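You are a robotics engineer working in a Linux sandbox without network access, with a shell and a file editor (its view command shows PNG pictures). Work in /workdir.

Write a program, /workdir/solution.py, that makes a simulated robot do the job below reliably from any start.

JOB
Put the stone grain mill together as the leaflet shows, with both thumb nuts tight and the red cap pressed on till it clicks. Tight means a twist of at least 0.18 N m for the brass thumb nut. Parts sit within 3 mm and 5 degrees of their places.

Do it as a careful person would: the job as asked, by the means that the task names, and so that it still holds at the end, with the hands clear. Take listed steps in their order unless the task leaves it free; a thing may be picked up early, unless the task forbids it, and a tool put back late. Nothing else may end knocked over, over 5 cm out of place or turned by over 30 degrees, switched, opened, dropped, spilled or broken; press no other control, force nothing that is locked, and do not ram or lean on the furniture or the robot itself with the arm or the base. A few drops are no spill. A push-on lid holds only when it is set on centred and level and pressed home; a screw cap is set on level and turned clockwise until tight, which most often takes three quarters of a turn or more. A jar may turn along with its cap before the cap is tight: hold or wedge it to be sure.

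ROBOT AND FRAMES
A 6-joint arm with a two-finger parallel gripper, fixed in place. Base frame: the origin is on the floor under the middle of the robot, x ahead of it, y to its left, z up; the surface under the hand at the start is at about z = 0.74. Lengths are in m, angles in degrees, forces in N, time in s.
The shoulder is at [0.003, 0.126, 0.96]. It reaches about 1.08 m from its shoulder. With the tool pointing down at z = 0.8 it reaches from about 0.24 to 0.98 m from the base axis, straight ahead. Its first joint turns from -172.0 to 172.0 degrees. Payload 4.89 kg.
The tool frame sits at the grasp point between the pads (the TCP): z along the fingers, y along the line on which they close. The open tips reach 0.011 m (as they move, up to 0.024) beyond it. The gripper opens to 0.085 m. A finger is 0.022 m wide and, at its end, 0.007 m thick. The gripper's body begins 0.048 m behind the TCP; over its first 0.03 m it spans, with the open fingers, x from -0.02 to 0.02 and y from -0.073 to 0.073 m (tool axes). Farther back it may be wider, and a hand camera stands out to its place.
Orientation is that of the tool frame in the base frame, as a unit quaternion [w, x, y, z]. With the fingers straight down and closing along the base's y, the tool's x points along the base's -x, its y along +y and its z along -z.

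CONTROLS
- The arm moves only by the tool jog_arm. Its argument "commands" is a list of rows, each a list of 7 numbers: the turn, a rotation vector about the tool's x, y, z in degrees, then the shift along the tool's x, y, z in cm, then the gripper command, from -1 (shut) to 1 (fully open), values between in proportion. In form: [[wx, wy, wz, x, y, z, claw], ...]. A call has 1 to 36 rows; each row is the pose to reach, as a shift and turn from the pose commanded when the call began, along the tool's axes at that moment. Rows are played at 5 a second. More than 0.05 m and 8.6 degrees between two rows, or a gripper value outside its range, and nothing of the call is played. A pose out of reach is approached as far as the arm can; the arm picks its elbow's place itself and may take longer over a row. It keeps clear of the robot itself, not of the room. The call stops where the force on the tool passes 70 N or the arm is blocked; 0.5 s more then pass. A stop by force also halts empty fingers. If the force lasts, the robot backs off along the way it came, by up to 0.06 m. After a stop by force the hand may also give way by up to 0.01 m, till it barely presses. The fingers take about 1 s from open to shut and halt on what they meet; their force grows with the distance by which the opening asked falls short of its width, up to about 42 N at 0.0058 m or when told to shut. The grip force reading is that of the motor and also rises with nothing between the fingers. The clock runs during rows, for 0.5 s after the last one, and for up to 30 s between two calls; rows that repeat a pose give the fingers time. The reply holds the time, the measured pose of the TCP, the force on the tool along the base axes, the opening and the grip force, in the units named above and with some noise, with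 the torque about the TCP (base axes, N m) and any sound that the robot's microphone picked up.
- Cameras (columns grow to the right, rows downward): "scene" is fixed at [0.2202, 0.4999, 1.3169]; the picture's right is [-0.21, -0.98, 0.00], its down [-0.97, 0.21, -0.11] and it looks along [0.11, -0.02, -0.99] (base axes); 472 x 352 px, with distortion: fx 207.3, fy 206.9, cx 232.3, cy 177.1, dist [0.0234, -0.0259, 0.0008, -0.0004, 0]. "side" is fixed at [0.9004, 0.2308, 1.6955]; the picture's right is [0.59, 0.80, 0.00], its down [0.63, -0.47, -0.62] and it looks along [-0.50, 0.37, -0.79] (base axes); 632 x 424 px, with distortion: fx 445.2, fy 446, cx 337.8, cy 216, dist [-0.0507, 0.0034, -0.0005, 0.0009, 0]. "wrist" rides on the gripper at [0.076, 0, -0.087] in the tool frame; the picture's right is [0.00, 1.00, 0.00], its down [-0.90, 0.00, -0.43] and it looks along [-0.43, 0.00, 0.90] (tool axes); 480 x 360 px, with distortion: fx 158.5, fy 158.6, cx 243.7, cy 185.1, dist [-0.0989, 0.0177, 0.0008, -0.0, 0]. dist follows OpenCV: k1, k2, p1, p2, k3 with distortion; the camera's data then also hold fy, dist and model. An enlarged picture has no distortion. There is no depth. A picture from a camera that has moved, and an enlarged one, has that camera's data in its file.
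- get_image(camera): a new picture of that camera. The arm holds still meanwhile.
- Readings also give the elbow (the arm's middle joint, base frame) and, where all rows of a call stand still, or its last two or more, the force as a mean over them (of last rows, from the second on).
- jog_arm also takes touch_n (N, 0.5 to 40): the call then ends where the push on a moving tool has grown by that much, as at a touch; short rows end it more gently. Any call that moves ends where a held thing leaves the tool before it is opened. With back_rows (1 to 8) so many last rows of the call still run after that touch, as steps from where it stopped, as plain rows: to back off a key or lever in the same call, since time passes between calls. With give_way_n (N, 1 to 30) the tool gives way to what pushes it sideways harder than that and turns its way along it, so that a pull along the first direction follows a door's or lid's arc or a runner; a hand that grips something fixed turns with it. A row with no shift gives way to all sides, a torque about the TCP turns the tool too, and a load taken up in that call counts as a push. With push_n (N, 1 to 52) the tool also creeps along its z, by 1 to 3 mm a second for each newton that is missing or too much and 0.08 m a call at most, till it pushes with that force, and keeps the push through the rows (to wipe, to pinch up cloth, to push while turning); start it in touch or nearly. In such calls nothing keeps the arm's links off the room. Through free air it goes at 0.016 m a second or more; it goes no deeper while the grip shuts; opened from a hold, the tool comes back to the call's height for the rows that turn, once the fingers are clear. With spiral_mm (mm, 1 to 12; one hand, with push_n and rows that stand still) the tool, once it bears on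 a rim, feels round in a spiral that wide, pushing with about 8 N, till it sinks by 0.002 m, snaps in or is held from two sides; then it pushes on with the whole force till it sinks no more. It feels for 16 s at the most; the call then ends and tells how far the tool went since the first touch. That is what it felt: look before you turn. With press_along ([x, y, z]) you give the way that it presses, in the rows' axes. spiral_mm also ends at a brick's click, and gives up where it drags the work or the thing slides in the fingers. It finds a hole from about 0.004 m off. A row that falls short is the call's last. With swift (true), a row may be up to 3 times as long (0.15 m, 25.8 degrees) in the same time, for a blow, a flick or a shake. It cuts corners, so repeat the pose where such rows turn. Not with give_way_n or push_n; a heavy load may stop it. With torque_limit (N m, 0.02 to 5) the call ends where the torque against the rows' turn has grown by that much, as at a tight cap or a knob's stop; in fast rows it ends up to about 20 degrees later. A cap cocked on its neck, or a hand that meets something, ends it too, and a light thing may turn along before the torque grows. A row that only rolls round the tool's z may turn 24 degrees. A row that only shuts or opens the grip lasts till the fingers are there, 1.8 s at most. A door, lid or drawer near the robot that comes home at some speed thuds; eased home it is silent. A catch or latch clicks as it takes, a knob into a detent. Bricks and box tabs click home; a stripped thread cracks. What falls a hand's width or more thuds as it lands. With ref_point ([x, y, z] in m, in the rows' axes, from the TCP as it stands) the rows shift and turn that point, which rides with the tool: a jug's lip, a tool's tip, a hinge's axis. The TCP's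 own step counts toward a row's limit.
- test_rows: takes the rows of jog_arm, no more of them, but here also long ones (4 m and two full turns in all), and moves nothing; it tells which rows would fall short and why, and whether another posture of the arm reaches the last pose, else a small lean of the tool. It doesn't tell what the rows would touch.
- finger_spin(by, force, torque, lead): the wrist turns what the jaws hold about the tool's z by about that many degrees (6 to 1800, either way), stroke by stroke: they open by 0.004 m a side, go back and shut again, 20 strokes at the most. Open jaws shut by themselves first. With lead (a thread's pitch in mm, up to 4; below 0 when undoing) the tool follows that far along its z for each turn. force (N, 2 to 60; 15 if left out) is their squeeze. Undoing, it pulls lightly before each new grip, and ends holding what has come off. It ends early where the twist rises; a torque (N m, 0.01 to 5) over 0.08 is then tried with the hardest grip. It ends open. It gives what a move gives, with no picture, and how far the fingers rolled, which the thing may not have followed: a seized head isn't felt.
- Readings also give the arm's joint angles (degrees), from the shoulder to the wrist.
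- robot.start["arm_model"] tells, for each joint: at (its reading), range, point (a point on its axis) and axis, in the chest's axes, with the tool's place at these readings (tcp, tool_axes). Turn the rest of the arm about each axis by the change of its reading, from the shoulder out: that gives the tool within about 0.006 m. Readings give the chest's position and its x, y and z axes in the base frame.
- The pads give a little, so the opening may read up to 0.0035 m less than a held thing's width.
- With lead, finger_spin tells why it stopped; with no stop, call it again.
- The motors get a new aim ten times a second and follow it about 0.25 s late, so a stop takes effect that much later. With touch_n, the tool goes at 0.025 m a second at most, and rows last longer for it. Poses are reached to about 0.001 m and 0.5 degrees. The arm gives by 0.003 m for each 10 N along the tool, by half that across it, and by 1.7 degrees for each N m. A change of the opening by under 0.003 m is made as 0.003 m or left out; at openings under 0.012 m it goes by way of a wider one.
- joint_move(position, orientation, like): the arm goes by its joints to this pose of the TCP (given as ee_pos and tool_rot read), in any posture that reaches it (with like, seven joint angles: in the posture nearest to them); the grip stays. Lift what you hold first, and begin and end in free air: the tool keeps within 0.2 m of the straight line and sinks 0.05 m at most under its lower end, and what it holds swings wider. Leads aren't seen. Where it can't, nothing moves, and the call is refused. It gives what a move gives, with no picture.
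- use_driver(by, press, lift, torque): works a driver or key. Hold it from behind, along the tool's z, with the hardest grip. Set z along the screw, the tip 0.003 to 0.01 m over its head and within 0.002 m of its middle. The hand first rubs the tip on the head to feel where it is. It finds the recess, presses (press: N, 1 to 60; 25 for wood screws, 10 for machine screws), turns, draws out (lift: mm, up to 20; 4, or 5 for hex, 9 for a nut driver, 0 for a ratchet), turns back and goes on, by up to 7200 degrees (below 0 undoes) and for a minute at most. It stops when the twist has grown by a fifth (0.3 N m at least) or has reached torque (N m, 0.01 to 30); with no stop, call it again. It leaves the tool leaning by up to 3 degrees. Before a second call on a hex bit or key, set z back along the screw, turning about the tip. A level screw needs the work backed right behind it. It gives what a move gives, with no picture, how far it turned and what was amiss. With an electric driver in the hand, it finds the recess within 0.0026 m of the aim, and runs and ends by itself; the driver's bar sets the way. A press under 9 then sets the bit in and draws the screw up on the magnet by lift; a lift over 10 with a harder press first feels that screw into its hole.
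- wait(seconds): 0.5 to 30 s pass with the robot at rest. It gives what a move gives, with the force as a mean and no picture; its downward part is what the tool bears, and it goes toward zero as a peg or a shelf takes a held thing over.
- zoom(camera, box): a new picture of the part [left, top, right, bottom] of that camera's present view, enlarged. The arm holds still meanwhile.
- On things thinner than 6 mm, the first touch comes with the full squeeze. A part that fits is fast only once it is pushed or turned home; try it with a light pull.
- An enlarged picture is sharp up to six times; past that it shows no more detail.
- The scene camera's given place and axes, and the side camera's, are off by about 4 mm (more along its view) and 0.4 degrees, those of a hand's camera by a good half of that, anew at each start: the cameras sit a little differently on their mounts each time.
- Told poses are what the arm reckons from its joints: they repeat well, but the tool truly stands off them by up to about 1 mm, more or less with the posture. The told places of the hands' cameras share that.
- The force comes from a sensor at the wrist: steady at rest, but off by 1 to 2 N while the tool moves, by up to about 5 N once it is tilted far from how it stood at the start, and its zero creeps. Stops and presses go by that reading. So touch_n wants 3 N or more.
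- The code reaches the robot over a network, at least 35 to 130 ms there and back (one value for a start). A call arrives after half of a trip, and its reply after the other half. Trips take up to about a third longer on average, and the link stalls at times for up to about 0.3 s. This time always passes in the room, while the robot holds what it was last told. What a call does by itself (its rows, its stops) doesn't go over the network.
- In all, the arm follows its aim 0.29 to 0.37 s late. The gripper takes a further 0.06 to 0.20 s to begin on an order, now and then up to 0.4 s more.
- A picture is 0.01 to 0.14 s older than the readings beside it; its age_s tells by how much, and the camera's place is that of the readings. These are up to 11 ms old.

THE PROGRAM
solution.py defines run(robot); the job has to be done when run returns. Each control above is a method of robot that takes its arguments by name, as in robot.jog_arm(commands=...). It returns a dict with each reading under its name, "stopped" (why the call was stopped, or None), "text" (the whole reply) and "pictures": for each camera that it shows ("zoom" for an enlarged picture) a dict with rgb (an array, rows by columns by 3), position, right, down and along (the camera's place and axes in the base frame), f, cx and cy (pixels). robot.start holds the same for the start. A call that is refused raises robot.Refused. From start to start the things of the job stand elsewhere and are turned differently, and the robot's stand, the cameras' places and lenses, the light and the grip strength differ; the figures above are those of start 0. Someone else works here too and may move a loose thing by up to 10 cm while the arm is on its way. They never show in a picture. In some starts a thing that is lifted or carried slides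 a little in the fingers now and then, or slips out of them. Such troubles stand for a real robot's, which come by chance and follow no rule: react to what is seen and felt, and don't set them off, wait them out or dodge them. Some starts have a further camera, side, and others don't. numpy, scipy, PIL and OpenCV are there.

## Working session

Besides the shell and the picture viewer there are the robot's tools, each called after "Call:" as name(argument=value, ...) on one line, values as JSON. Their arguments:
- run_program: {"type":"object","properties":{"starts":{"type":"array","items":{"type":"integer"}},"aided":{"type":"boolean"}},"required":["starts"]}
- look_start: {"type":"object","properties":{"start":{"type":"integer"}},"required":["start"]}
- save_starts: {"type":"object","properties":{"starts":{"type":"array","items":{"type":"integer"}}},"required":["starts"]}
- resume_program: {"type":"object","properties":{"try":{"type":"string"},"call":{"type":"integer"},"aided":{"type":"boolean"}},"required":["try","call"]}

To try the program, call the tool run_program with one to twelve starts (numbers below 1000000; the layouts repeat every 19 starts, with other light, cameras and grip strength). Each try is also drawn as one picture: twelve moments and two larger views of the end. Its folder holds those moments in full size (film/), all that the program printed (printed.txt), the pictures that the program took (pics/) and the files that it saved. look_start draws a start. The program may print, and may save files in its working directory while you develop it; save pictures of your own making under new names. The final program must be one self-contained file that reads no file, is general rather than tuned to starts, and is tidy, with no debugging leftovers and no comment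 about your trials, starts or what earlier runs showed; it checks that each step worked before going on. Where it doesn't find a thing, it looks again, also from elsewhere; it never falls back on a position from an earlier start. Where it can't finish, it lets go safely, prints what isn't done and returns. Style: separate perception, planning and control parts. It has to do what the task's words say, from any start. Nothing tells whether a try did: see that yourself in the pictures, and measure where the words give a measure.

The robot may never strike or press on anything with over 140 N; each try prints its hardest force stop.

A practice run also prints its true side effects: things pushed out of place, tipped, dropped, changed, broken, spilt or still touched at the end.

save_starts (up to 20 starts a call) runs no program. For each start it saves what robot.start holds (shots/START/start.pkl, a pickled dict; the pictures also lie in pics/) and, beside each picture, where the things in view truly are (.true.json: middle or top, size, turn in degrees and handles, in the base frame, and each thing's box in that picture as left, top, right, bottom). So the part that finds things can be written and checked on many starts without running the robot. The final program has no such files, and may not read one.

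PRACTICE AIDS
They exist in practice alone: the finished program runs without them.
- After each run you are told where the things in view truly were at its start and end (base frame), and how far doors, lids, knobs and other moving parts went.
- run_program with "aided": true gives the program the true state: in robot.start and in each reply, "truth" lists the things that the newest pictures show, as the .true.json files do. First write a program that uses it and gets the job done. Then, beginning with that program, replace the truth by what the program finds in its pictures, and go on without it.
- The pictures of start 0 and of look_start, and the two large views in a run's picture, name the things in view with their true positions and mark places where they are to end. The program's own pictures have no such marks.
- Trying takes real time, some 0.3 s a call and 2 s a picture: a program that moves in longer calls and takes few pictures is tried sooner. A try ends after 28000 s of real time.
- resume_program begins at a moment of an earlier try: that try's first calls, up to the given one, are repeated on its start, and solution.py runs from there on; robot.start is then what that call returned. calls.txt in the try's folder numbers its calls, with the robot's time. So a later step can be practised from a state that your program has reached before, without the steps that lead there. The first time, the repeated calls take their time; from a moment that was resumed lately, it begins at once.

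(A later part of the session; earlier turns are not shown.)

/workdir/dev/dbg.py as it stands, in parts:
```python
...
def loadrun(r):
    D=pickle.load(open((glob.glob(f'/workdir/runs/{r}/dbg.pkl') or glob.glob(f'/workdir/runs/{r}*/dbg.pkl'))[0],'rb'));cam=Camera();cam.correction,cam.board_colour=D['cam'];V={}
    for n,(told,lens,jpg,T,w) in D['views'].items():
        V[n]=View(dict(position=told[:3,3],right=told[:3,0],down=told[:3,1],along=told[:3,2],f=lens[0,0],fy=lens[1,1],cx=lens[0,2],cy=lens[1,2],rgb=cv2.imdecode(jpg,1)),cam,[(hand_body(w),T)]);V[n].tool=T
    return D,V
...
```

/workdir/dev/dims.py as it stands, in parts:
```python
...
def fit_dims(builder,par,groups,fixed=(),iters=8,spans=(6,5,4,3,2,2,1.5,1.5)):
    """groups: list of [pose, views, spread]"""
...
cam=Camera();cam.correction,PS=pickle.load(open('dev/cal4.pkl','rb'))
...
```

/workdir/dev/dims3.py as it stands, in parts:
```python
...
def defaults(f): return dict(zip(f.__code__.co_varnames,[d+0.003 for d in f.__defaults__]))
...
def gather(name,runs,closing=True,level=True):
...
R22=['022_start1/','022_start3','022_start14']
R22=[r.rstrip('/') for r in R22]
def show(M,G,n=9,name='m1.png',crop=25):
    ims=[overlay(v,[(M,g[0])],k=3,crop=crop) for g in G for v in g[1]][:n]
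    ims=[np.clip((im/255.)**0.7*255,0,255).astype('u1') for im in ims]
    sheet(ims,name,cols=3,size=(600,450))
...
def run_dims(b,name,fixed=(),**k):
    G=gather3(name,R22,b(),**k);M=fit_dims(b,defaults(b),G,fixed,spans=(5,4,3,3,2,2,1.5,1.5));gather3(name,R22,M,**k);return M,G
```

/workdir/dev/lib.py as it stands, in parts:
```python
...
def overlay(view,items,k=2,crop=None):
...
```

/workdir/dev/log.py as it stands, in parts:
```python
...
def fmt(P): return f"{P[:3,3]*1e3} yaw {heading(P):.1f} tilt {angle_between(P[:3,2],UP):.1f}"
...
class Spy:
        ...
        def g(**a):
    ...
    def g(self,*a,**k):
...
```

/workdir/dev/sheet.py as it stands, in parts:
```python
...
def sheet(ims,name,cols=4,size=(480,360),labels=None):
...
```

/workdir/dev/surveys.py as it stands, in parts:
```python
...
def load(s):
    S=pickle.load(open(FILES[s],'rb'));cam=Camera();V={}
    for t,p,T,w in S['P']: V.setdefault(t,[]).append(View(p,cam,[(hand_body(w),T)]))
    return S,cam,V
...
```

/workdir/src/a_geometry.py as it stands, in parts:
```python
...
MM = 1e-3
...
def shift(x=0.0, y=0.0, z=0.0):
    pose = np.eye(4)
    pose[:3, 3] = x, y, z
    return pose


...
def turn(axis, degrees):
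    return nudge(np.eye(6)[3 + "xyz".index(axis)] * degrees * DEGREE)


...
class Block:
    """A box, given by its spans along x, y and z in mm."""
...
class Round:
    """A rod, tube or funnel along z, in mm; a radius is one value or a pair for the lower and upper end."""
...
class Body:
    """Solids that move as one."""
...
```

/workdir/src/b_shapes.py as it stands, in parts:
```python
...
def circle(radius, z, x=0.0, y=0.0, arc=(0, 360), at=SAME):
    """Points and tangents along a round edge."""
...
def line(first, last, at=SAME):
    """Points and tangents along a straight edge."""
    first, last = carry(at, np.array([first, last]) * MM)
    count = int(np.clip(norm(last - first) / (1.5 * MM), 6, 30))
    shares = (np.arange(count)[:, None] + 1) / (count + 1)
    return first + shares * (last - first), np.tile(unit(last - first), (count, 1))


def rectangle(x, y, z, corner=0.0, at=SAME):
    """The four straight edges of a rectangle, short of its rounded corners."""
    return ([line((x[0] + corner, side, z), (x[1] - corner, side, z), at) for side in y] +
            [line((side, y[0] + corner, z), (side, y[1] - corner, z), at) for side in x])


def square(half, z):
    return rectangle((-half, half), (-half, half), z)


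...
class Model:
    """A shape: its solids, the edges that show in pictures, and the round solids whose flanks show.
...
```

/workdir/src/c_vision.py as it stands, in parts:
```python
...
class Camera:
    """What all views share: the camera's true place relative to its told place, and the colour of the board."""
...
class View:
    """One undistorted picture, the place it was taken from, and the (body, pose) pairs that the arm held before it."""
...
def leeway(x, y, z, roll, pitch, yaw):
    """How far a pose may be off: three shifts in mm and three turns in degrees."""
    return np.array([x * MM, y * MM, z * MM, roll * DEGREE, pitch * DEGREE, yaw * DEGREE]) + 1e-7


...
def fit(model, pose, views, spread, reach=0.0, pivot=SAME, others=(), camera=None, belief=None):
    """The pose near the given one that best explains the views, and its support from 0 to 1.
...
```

View /workdir/m1.png

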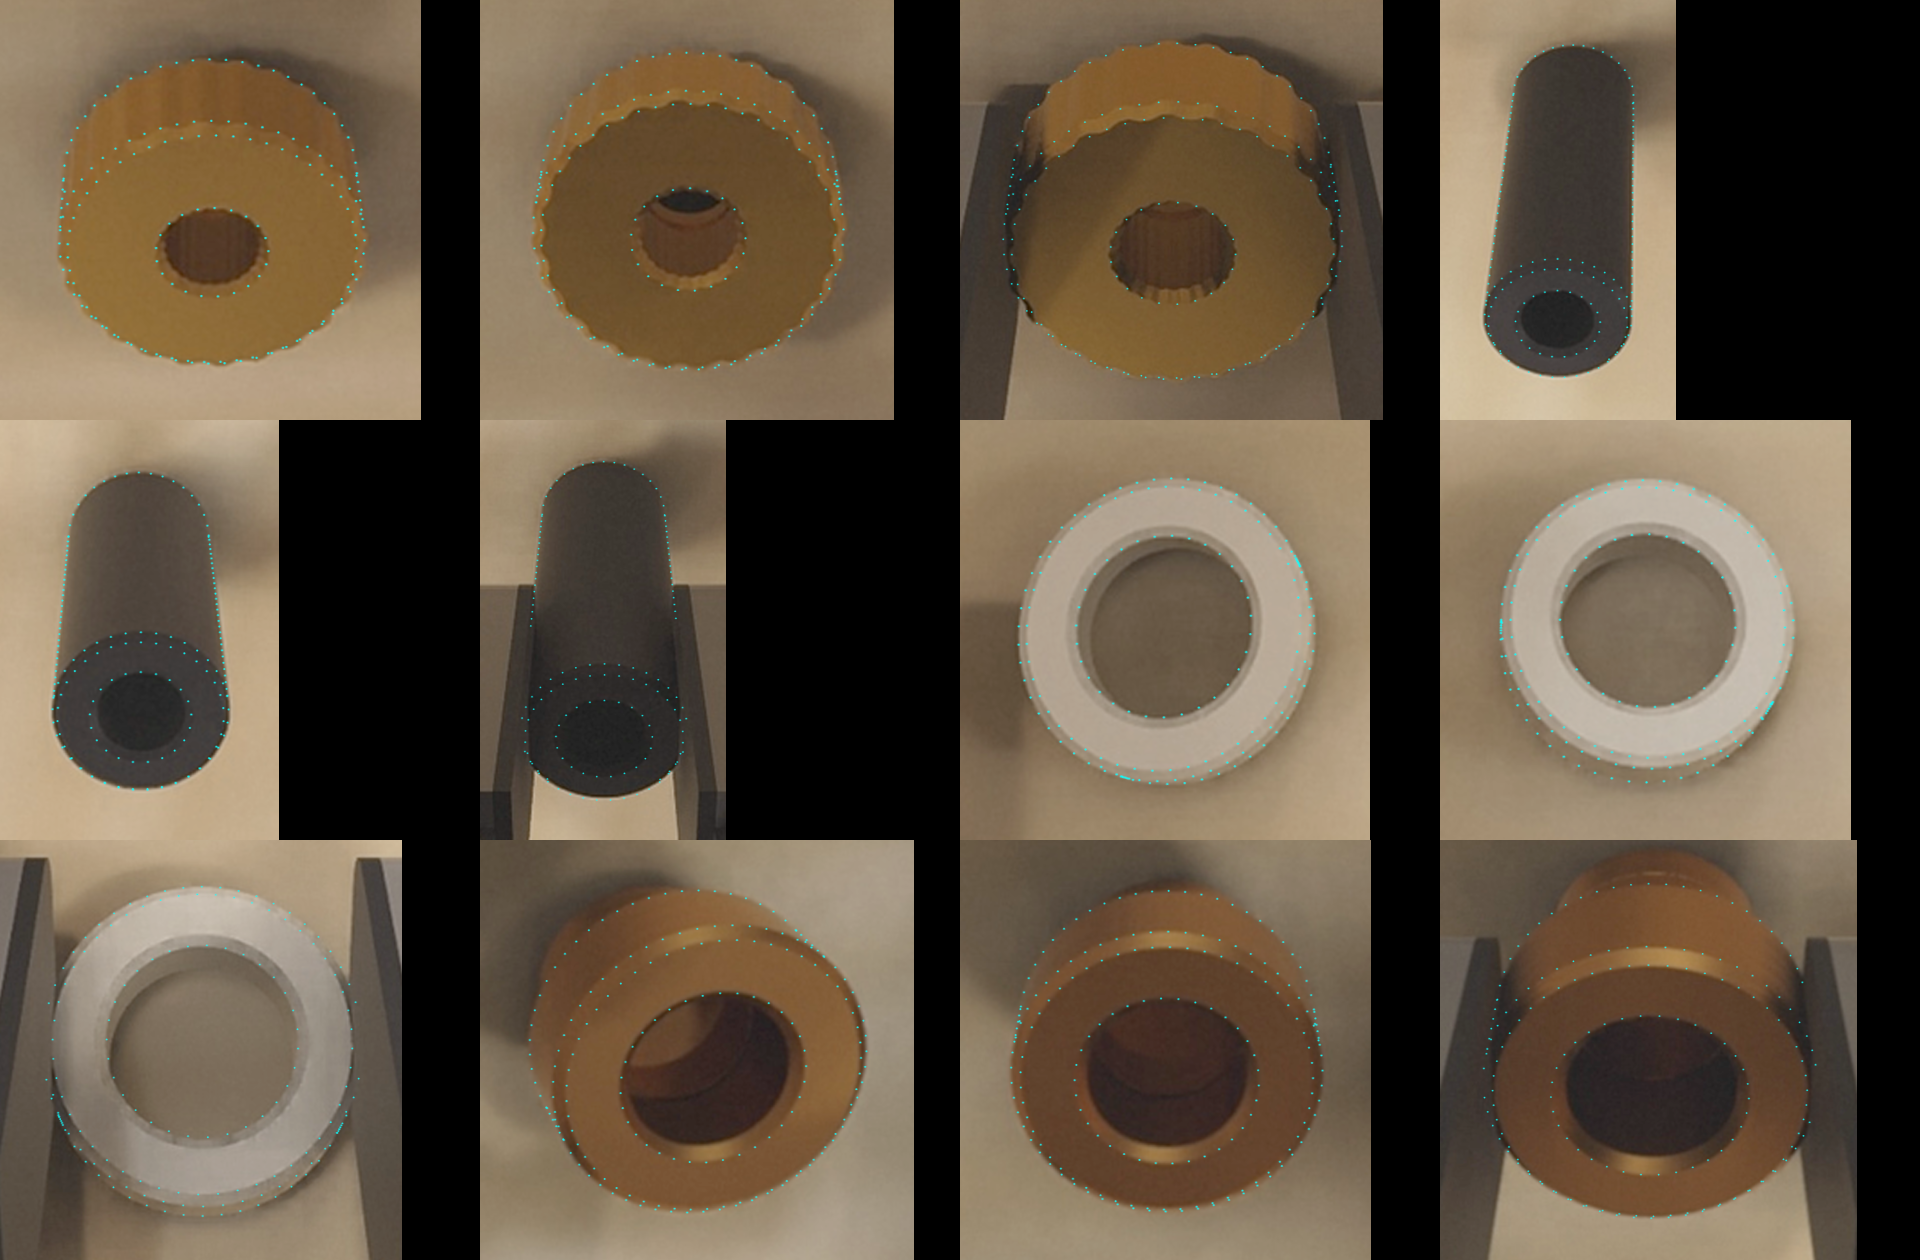

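```bash
cd /workdir; cat > dev/t_c3.py <<'E'
exec(open('/workdir/dev/dims3.py').read())
def runner(R=35.8,rt=35,h=18,c=17.2,z0=.8,H=32,C=31.3,Rh=14.6,rht=14,sq=5.3,fr=3.9,fx=19.4):
    return Model('',[Round((z0,c),R,5.2),Round((c,h),(R,rt),5.2),Round((h,C),Rh,5.2),Round((C,H),(Rh,rht),5.2)],[circle(R,c),circle(rt,h),circle(R,z0),circle(Rh,C),circle(rht,H),*square(sq,H),circle(fr,h,fx),circle(fr,h,-fx)],flanks=(0,2),period=180)
def bridge(X=83,Y=14,c=11.3,z0=.7,xt=82.2,yt=13.2,h=12,rp=4.7,rm=7.2,xp=68):
    return Model('',[Block((-X,X),(-Y,Y),(0,c))],[*rectangle((-X,X),(-Y,Y),c,4),*rectangle((-X,X),(-Y,Y),z0,4),*rectangle((-xt,xt),(-yt,yt),h,4),circle(rp,h,xp),circle(rp,h,-xp),circle(rm,h)],period=180)
def casing(R=49,c=56.3,rt=47.5,h=58,ri=40.5,ci=56.5,rit=42,z0=1):
    return Model('',[Round((z0,c),R,ri),Round((c,h),(R,rt),(ri,rit))],[circle(R,c),circle(rt,h),circle(ri,ci),circle(rit,h),circle(R,z0)],flanks=(0,),period=0)
def bed(R=35.8,Y=29.8,h=19.5,z0=.7,ri=14.6,hi=20):
    return Model('',[Round((0,h),Y-.2,ri),*[Round((0,h),R-30.2,at=turn("z", angle) @ shift(30 * MM)) for side in (0, 180) for angle in range(side - 48, side + 49, 12)]],[circle(ri, hi), *[edge for z in (z0, h) for side in (1, -1) for edge in (circle(R, z, arc=(side * 90 + 36, side * 90 + 144)),line((-19, side * Y, z), (19, side * Y, z)))]],period=180)
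ims=[]
for b,n in ((runner,'runner stone'),(bridge,'bridge bar'),(casing,'casing'),(bed,'bed stone')):
    M,G=run_dims(b,n,lift=0.0009);g=G[-1]
    ims+=[overlay(v,[(M,g[0])],k=3,crop=25) for v in g[1]]
sheet([np.clip((im/255.)**0.7*255,0,255).astype('u1') for im in ims],'m1.png',cols=4,size=(480,420))
E
python3 dev/t_c3.py
```

```text
  x closing-outlook 0.01  x closing-outlook 0.11  x closing-outlook 0.18
runner R=35.77 rt=35.67 h=17.94 c=17.53 z0=7.51(~0.4) H=32.47 C=32.37 Rh=14.40 rht=14.38 sq=5.15 fr=3.84 fx=19.50
  x closing-outlook -0.01  x closing-outlook 0.00  x closing-outlook 0.17
  x closing-outlook -0.12  x closing-outlook 0.18  x closing-outlook 0.11
bridge X=82.82 Y=14.03 c=11.39 z0=0.98(~0.4) xt=82.75 yt=14.03 h=11.53 rp=4.76 rm=8.48 xp=68.14
  x closing-outlook -0.26  x closing-outlook 0.16  x closing-outlook 0.11
  x closing-outlook 0.75  x closing-outlook 1.21
casing R=48.85 c=56.52 rt=47.44 h=58.86 ri=40.25 ci=56.79 rit=41.67 z0=1.59(~1.2)
  x closing-outlook 0.84  x closing-outlook 1.30
  x closing-outlook -0.02  x closing-outlook 0.02  x closing-outlook 0.13
bed R=35.74 Y=29.71 h=19.89 z0=1.12 ri=14.63 hi=20.04
  x closing-outlook 0.05  x closing-outlook -0.00  x closing-outlook 0.27
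```

View /workdir/m1.png

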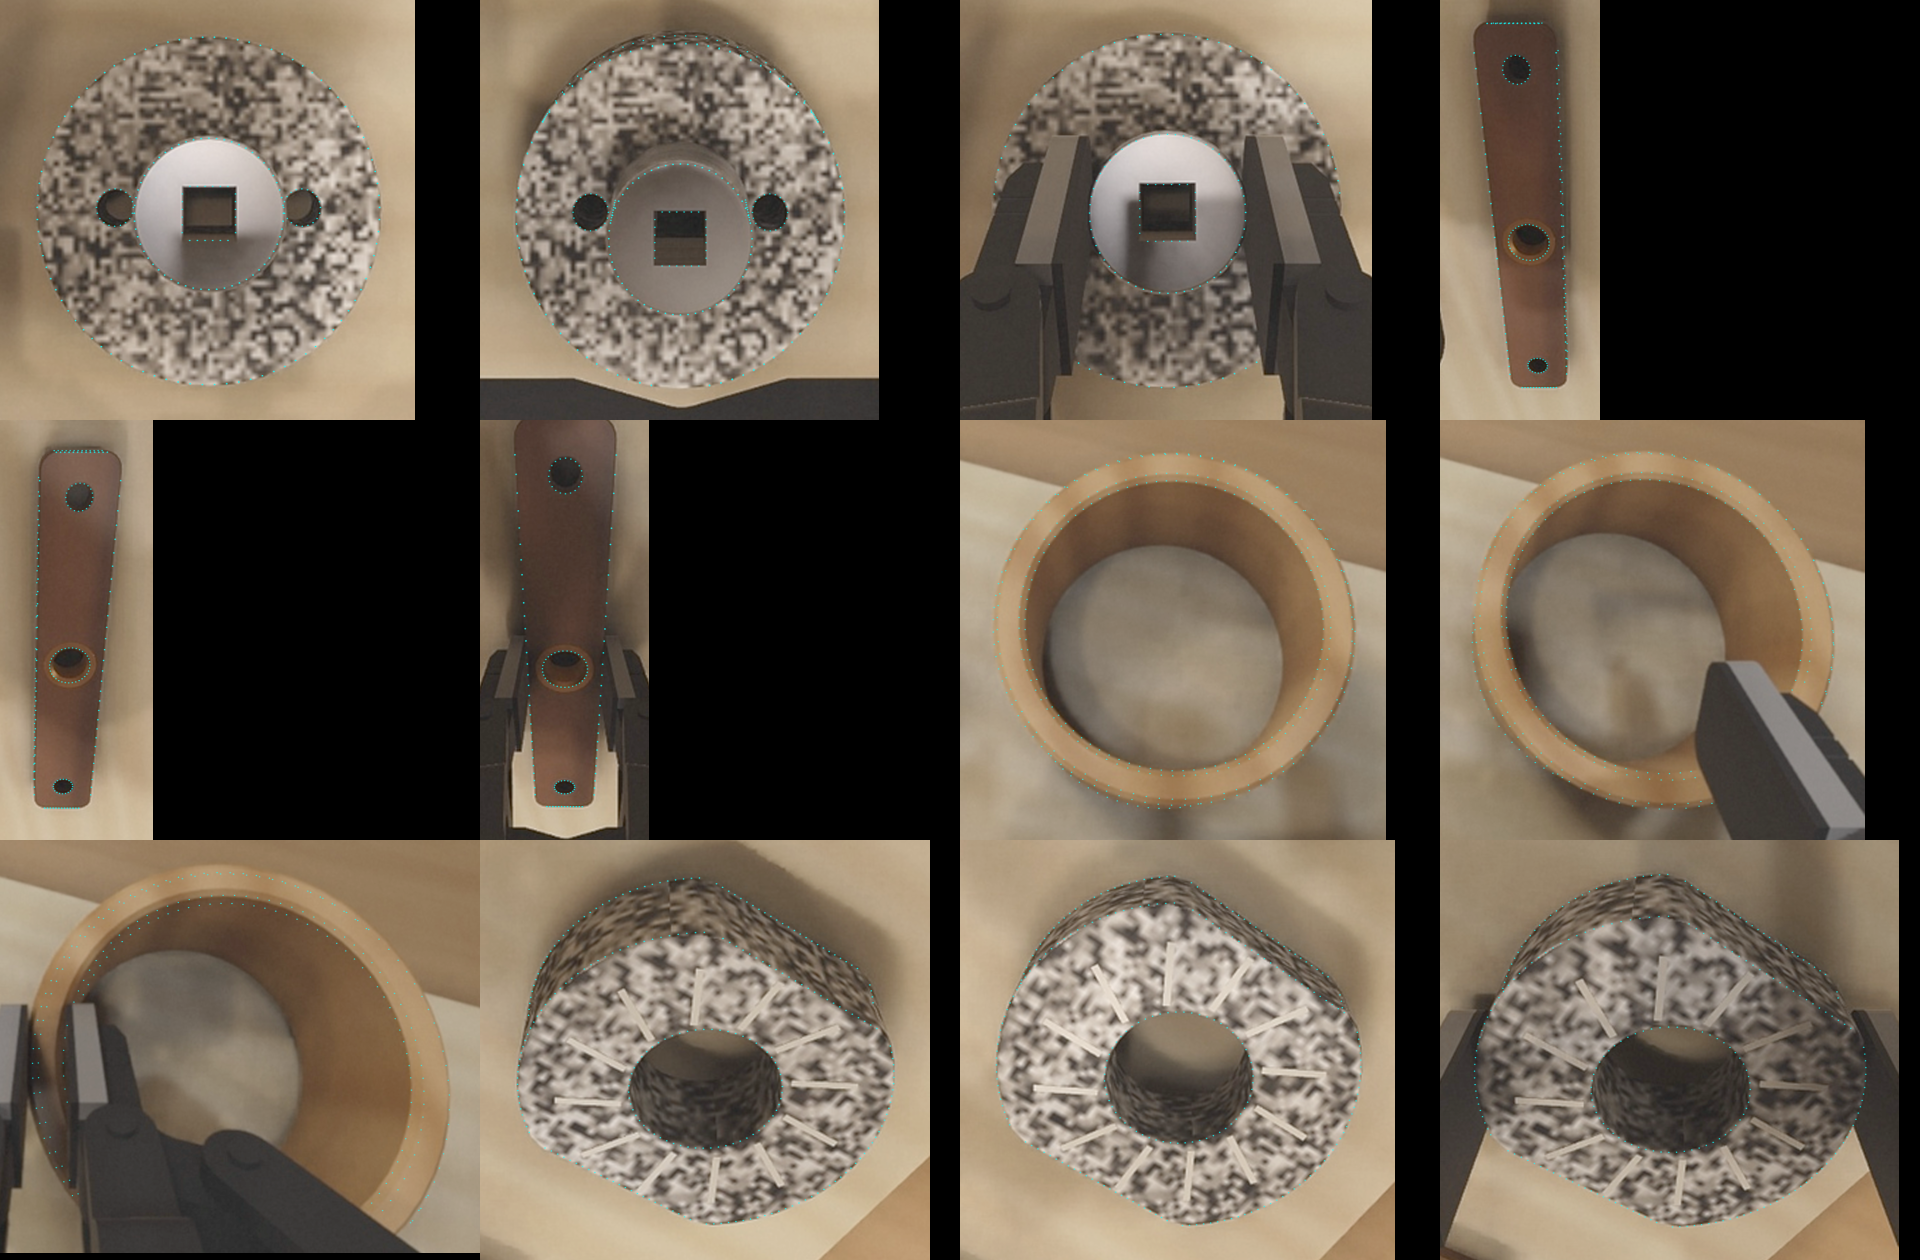

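```bash
cd /workdir; cat > dev/t_c4.py <<'E'
exec(open('/workdir/dev/dims3.py').read())
def crank(hr=11.2,hh=28,sq=5.25,a0=21,a1=27,aw=7.5,x1=99.7,kx=89,kr=12.55,k0=34,k1=62,kt=69.5,ktr=7):
    at=shift(kx*MM)
    S=[Round((0,hh),hr,5.2),Block((hr-2,x1),(-aw,aw),(a0,a1)),Round((a1,k0),(ktr,kr),at=at),Round((k0,k1),kr,at=at),Round((k1,kt),(kr,ktr),at=at)]
    E=[circle(hr,0),circle(hr,hh,arc=(40,320)),*rectangle((-sq,sq),(-sq,sq),hh),*rectangle((-sq,sq),(-sq,sq),0),circle(ktr,kt,kx)]
    E+=[line((13,s*aw,z),(95,s*aw,z)) for s in (1,-1) for z in (a0,a1)]+[line((x1,-5,z),(x1,5,z)) for z in (a0,a1)]
    return Model('',S,E,flanks=(0,2,3,4))
G=gather('crank',R22,False,False);print(len(G))
for g in G:
    g[0]=fit(crank(),g[0],g[1],leeway(3,3,3,3,3,3),3*MM,others=[])[0];g[2]=[.002,.002,.002,.03,.03,.03]
class Hid:pass
D=pickle.load(open('runs/007_start4/data.pkl','rb'));cam=Camera();cam.correction,PS=pickle.load(open('dev/cal4.pkl','rb'))
V=[View(p,cam) for p in D['views'][('black crank',9)]][:5]
best=[]
for yaw in range(0,360,45):
  for s in (90,-90):
    P=shift(0.471,0.565,0.764)@turn('z',yaw)@turn('x',s)@shift(-0.0445,0,-0.035)
    P,sup=fit(crank(),P,V,np.array([.004,.004,.001,.05,.1,.01]),reach=0.005);best.append((sup,yaw,s,P))
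best.sort(key=lambda b:-b[0]);print([b[:3] for b in best[:3]])
for g in G:
    for v in g[1]: v.blockers=v.blockers+[(Body([Round((-5,17),14)]),g[0])]
G=[[best[0][3],V,[.003,.003,.003,.05,.05,.05]]]+G[::2]
M=fit_dims(crank,defaults(crank),G,spans=(5,4,3,2,2,1.5))
for g in G: print(fmt(g[0]))
show(M,[G[0],G[1],G[-1]],crop=15)
E
python3 dev/t_c4.py
```

```text
12
[(0.7373620604356795, 45, 90), (0.27430933828950654, 225, -90), (0.26478951061239664, 225, 90)]
crank hr=11.37 hh=27.76 sq=5.17 a0=21.27 a1=26.81 aw=7.83 x1=99.33 kx=89.05 kr=12.58 k0=34.14(~0.2) k1=61.96(~0.2) kt=69.36 ktr=7.02
[414.05 557.1  762.7 ] yaw 44.68 tilt 87.10
[147.87 719.79 756.76] yaw -0.25 tilt 2.51
[147.76 719.49 756.65] yaw -0.30 tilt 2.45
[ 47.44 769.87 757.38] yaw 0.04 tilt 2.92
[ 46.99 769.34 758.02] yaw 0.60 tilt 3.32
[ 47.49 719.83 757.22] yaw -0.18 tilt 2.63
[ 48.32 719.42 757.48] yaw 0.11 tilt 2.29
```

View /workdir/m1.png

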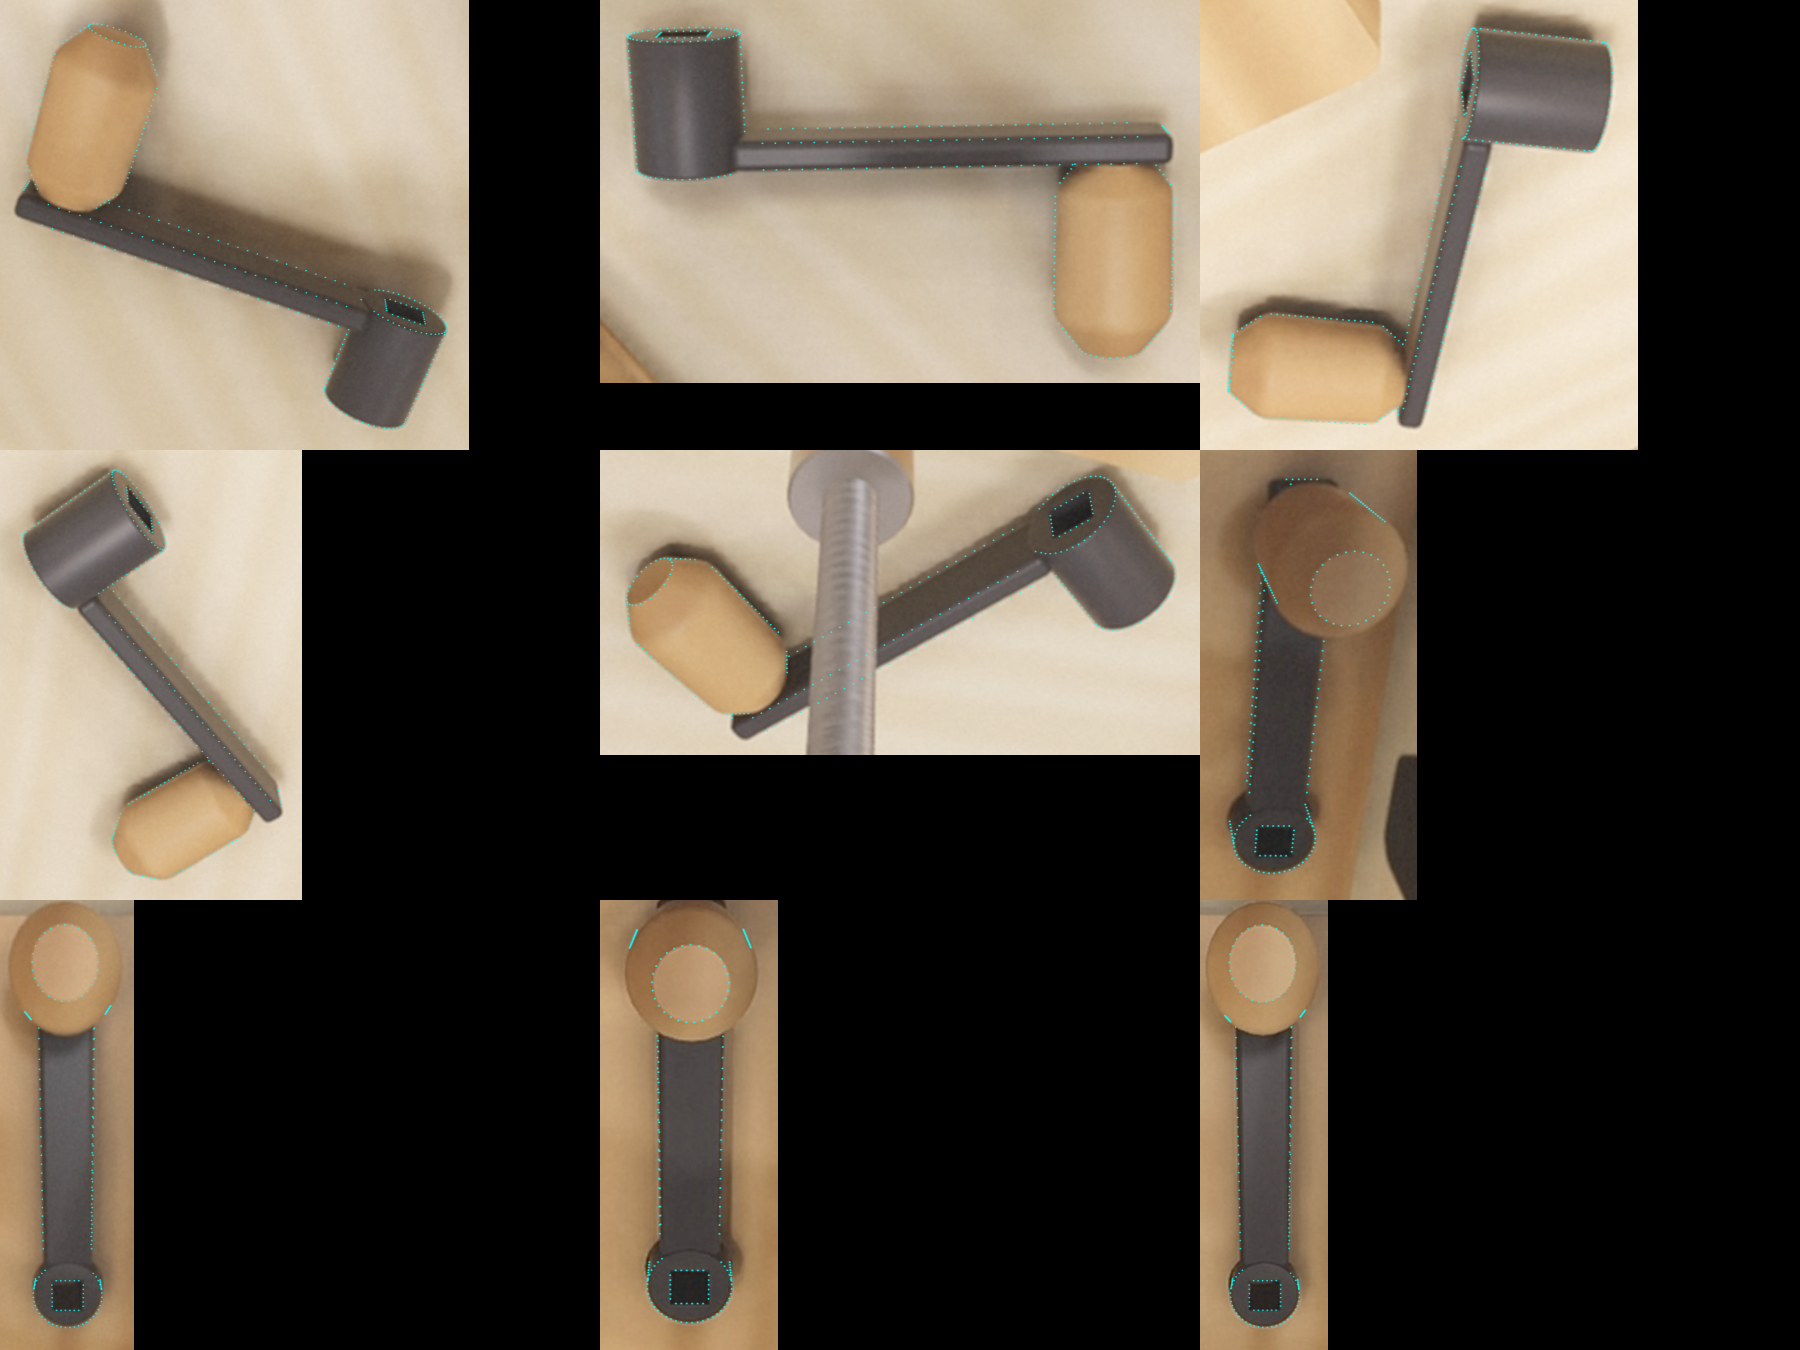

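```bash
cd /workdir; for d in runs/022* runs/021*; do echo $d $(stat -c %y $d/solution.py | cut -c12-19) $(stat -c %y $d/printed.txt | cut -c12-19) $(tail -1 $d/printed.txt); done; grep -h -i "slip\|left the tool" runs/*/printed.txt | cut -c1-400; sed -n 1,30p runs/022_start7/printed.txt | cut -c1-250
```

```text
runs/022_start1 20:02:36 20:21:41 END real 1144 s, cpu 89, sim 1425 s, calls 538
runs/022_start14 20:02:34 20:19:25 END real 1010 s, cpu 86, sim 1265 s, calls 498
runs/022_start3 20:02:37 20:18:04 END real 927 s, cpu 94, sim 1276 s, calls 517
runs/022_start7 20:02:36 20:04:10 END real 93 s, cpu 30, sim 105 s, calls 40
runs/021_start3 19:53:45 20:00:25 END real 399 s, cpu 55, sim 583 s, calls 290
runs/021_start7 19:53:45 20:00:21 END real 396 s, cpu 46, sim 514 s, calls 250
    #40 jog_ar [] stopped in row 6: the held thing left the tool; the commanded pose is now the measured one at[129.29 211.86  50.26] F=[-0.58 -0.37 -0.05] T=[ 0.   -0.05  0.  ] w=52.4 
survey [] #0 t=0
  cam [ 1.85 -2.89 -3.63  0.03 -0.04 -0.01] stand [282.42 583.9  751.78] yaw -171.6 tilt 0.0 missing []
do ['flour catcher'] #29 t=62
pick ['flour catcher'] #29 t=62
    see flour catcher #33 e0.67 p0.61 s0.81 d[-0.39 -0.03  0.03  0.23 -0.23  0.13]
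    see flour catcher #39 e0.56 p0.36 s0.61 d[-0.06  0.43 -0.13  0.15 -1.36  0.27]
    in hand d [-0.27 -0.01  0.01  0.48 -0.19 -0.31] true-believed [-0.14 -0.6   0.25] tilt 0/0.9
    #40 jog_ar [] stopped in row 6: the held thing left the tool; the commanded pose is now the measured one at[129.29 211.86  50.26] F=[-0.58 -0.37 -0.05] T=[ 0.   -0.05  0.  ] w=52.4 
!!! SETBACK the flour catcher didn't come up #40
Traceback (most recent call last):
  File "solution.py", line 1876, in g
    try: r=f(self,*a,**k)
           ~^^^^^^^^^^^^^
  File "solution.py", line 1624, in pick
    raise Setback(f"the {thing.model.name} didn't come up")
<run_path>.Setback: the flour catcher didn't come up
END real 93 s, cpu 30, sim 105 s, calls 40
```

```bash
cd /workdir; cat > dev/t_c5.py <<'E'
exec(open('/workdir/dev/dims3.py').read())
D=pickle.load(open('runs/007_start4/data.pkl','rb'));cam=Camera();cam.correction,PS=pickle.load(open('dev/cal4.pkl','rb'))
print(list(D['views']))
k=[k for k in D['views'] if 'cap' in k[0]][0]
ims=[p['rgb'] for p in D['views'][k]]
D,V=loadrun('022_start1')
ns=[(n,nm) for n,nm,P,P0,vs in D['ov'] if nm=='spindle']
print(sorted(set(ns)))
sheet([np.clip((im/255.)**0.8*255,0,255).astype('u1') for im in ims][:4],'m1.png',cols=4,size=(480,360))
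E
python3 dev/t_c5.py; ls *.png start0/pics; ls runs/006_start2 runs/007_start4 | head -30
```

```text
[('beech mill stand', 0), ('bronze bush', 1), ('flat-sided bed stone', 2), ('steel spindle', 3), ('white spacer ring', 4), ('round runner stone', 5), ('beech casing', 6), ('copper hopper', 7), ('dark bridge bar', 8), ('black crank', 9), ('flour catcher', 10), ('black sleeve', 11), ('black sleeve', 12), ('brass thumb nut', 13), ('brass thumb nut', 14), ('red spindle cap', 15)]
[(149, 'spindle'), (158, 'spindle'), (165, 'spindle'), (192, 'spindle'), (223, 'spindle')]
m1.png
m2.png
m3.png

start0/pics:
000_scene.json
000_scene.png
000_side.json
000_side.png
000_wrist.json
000_wrist.png
runs/006_start2:
calls.txt
film
film.png
pics
printed.txt
side.pkl
solution.py
survey.pkl

runs/007_start4:
calls.txt
data.pkl
film
film.png
pics
printed.txt
solution.py
```

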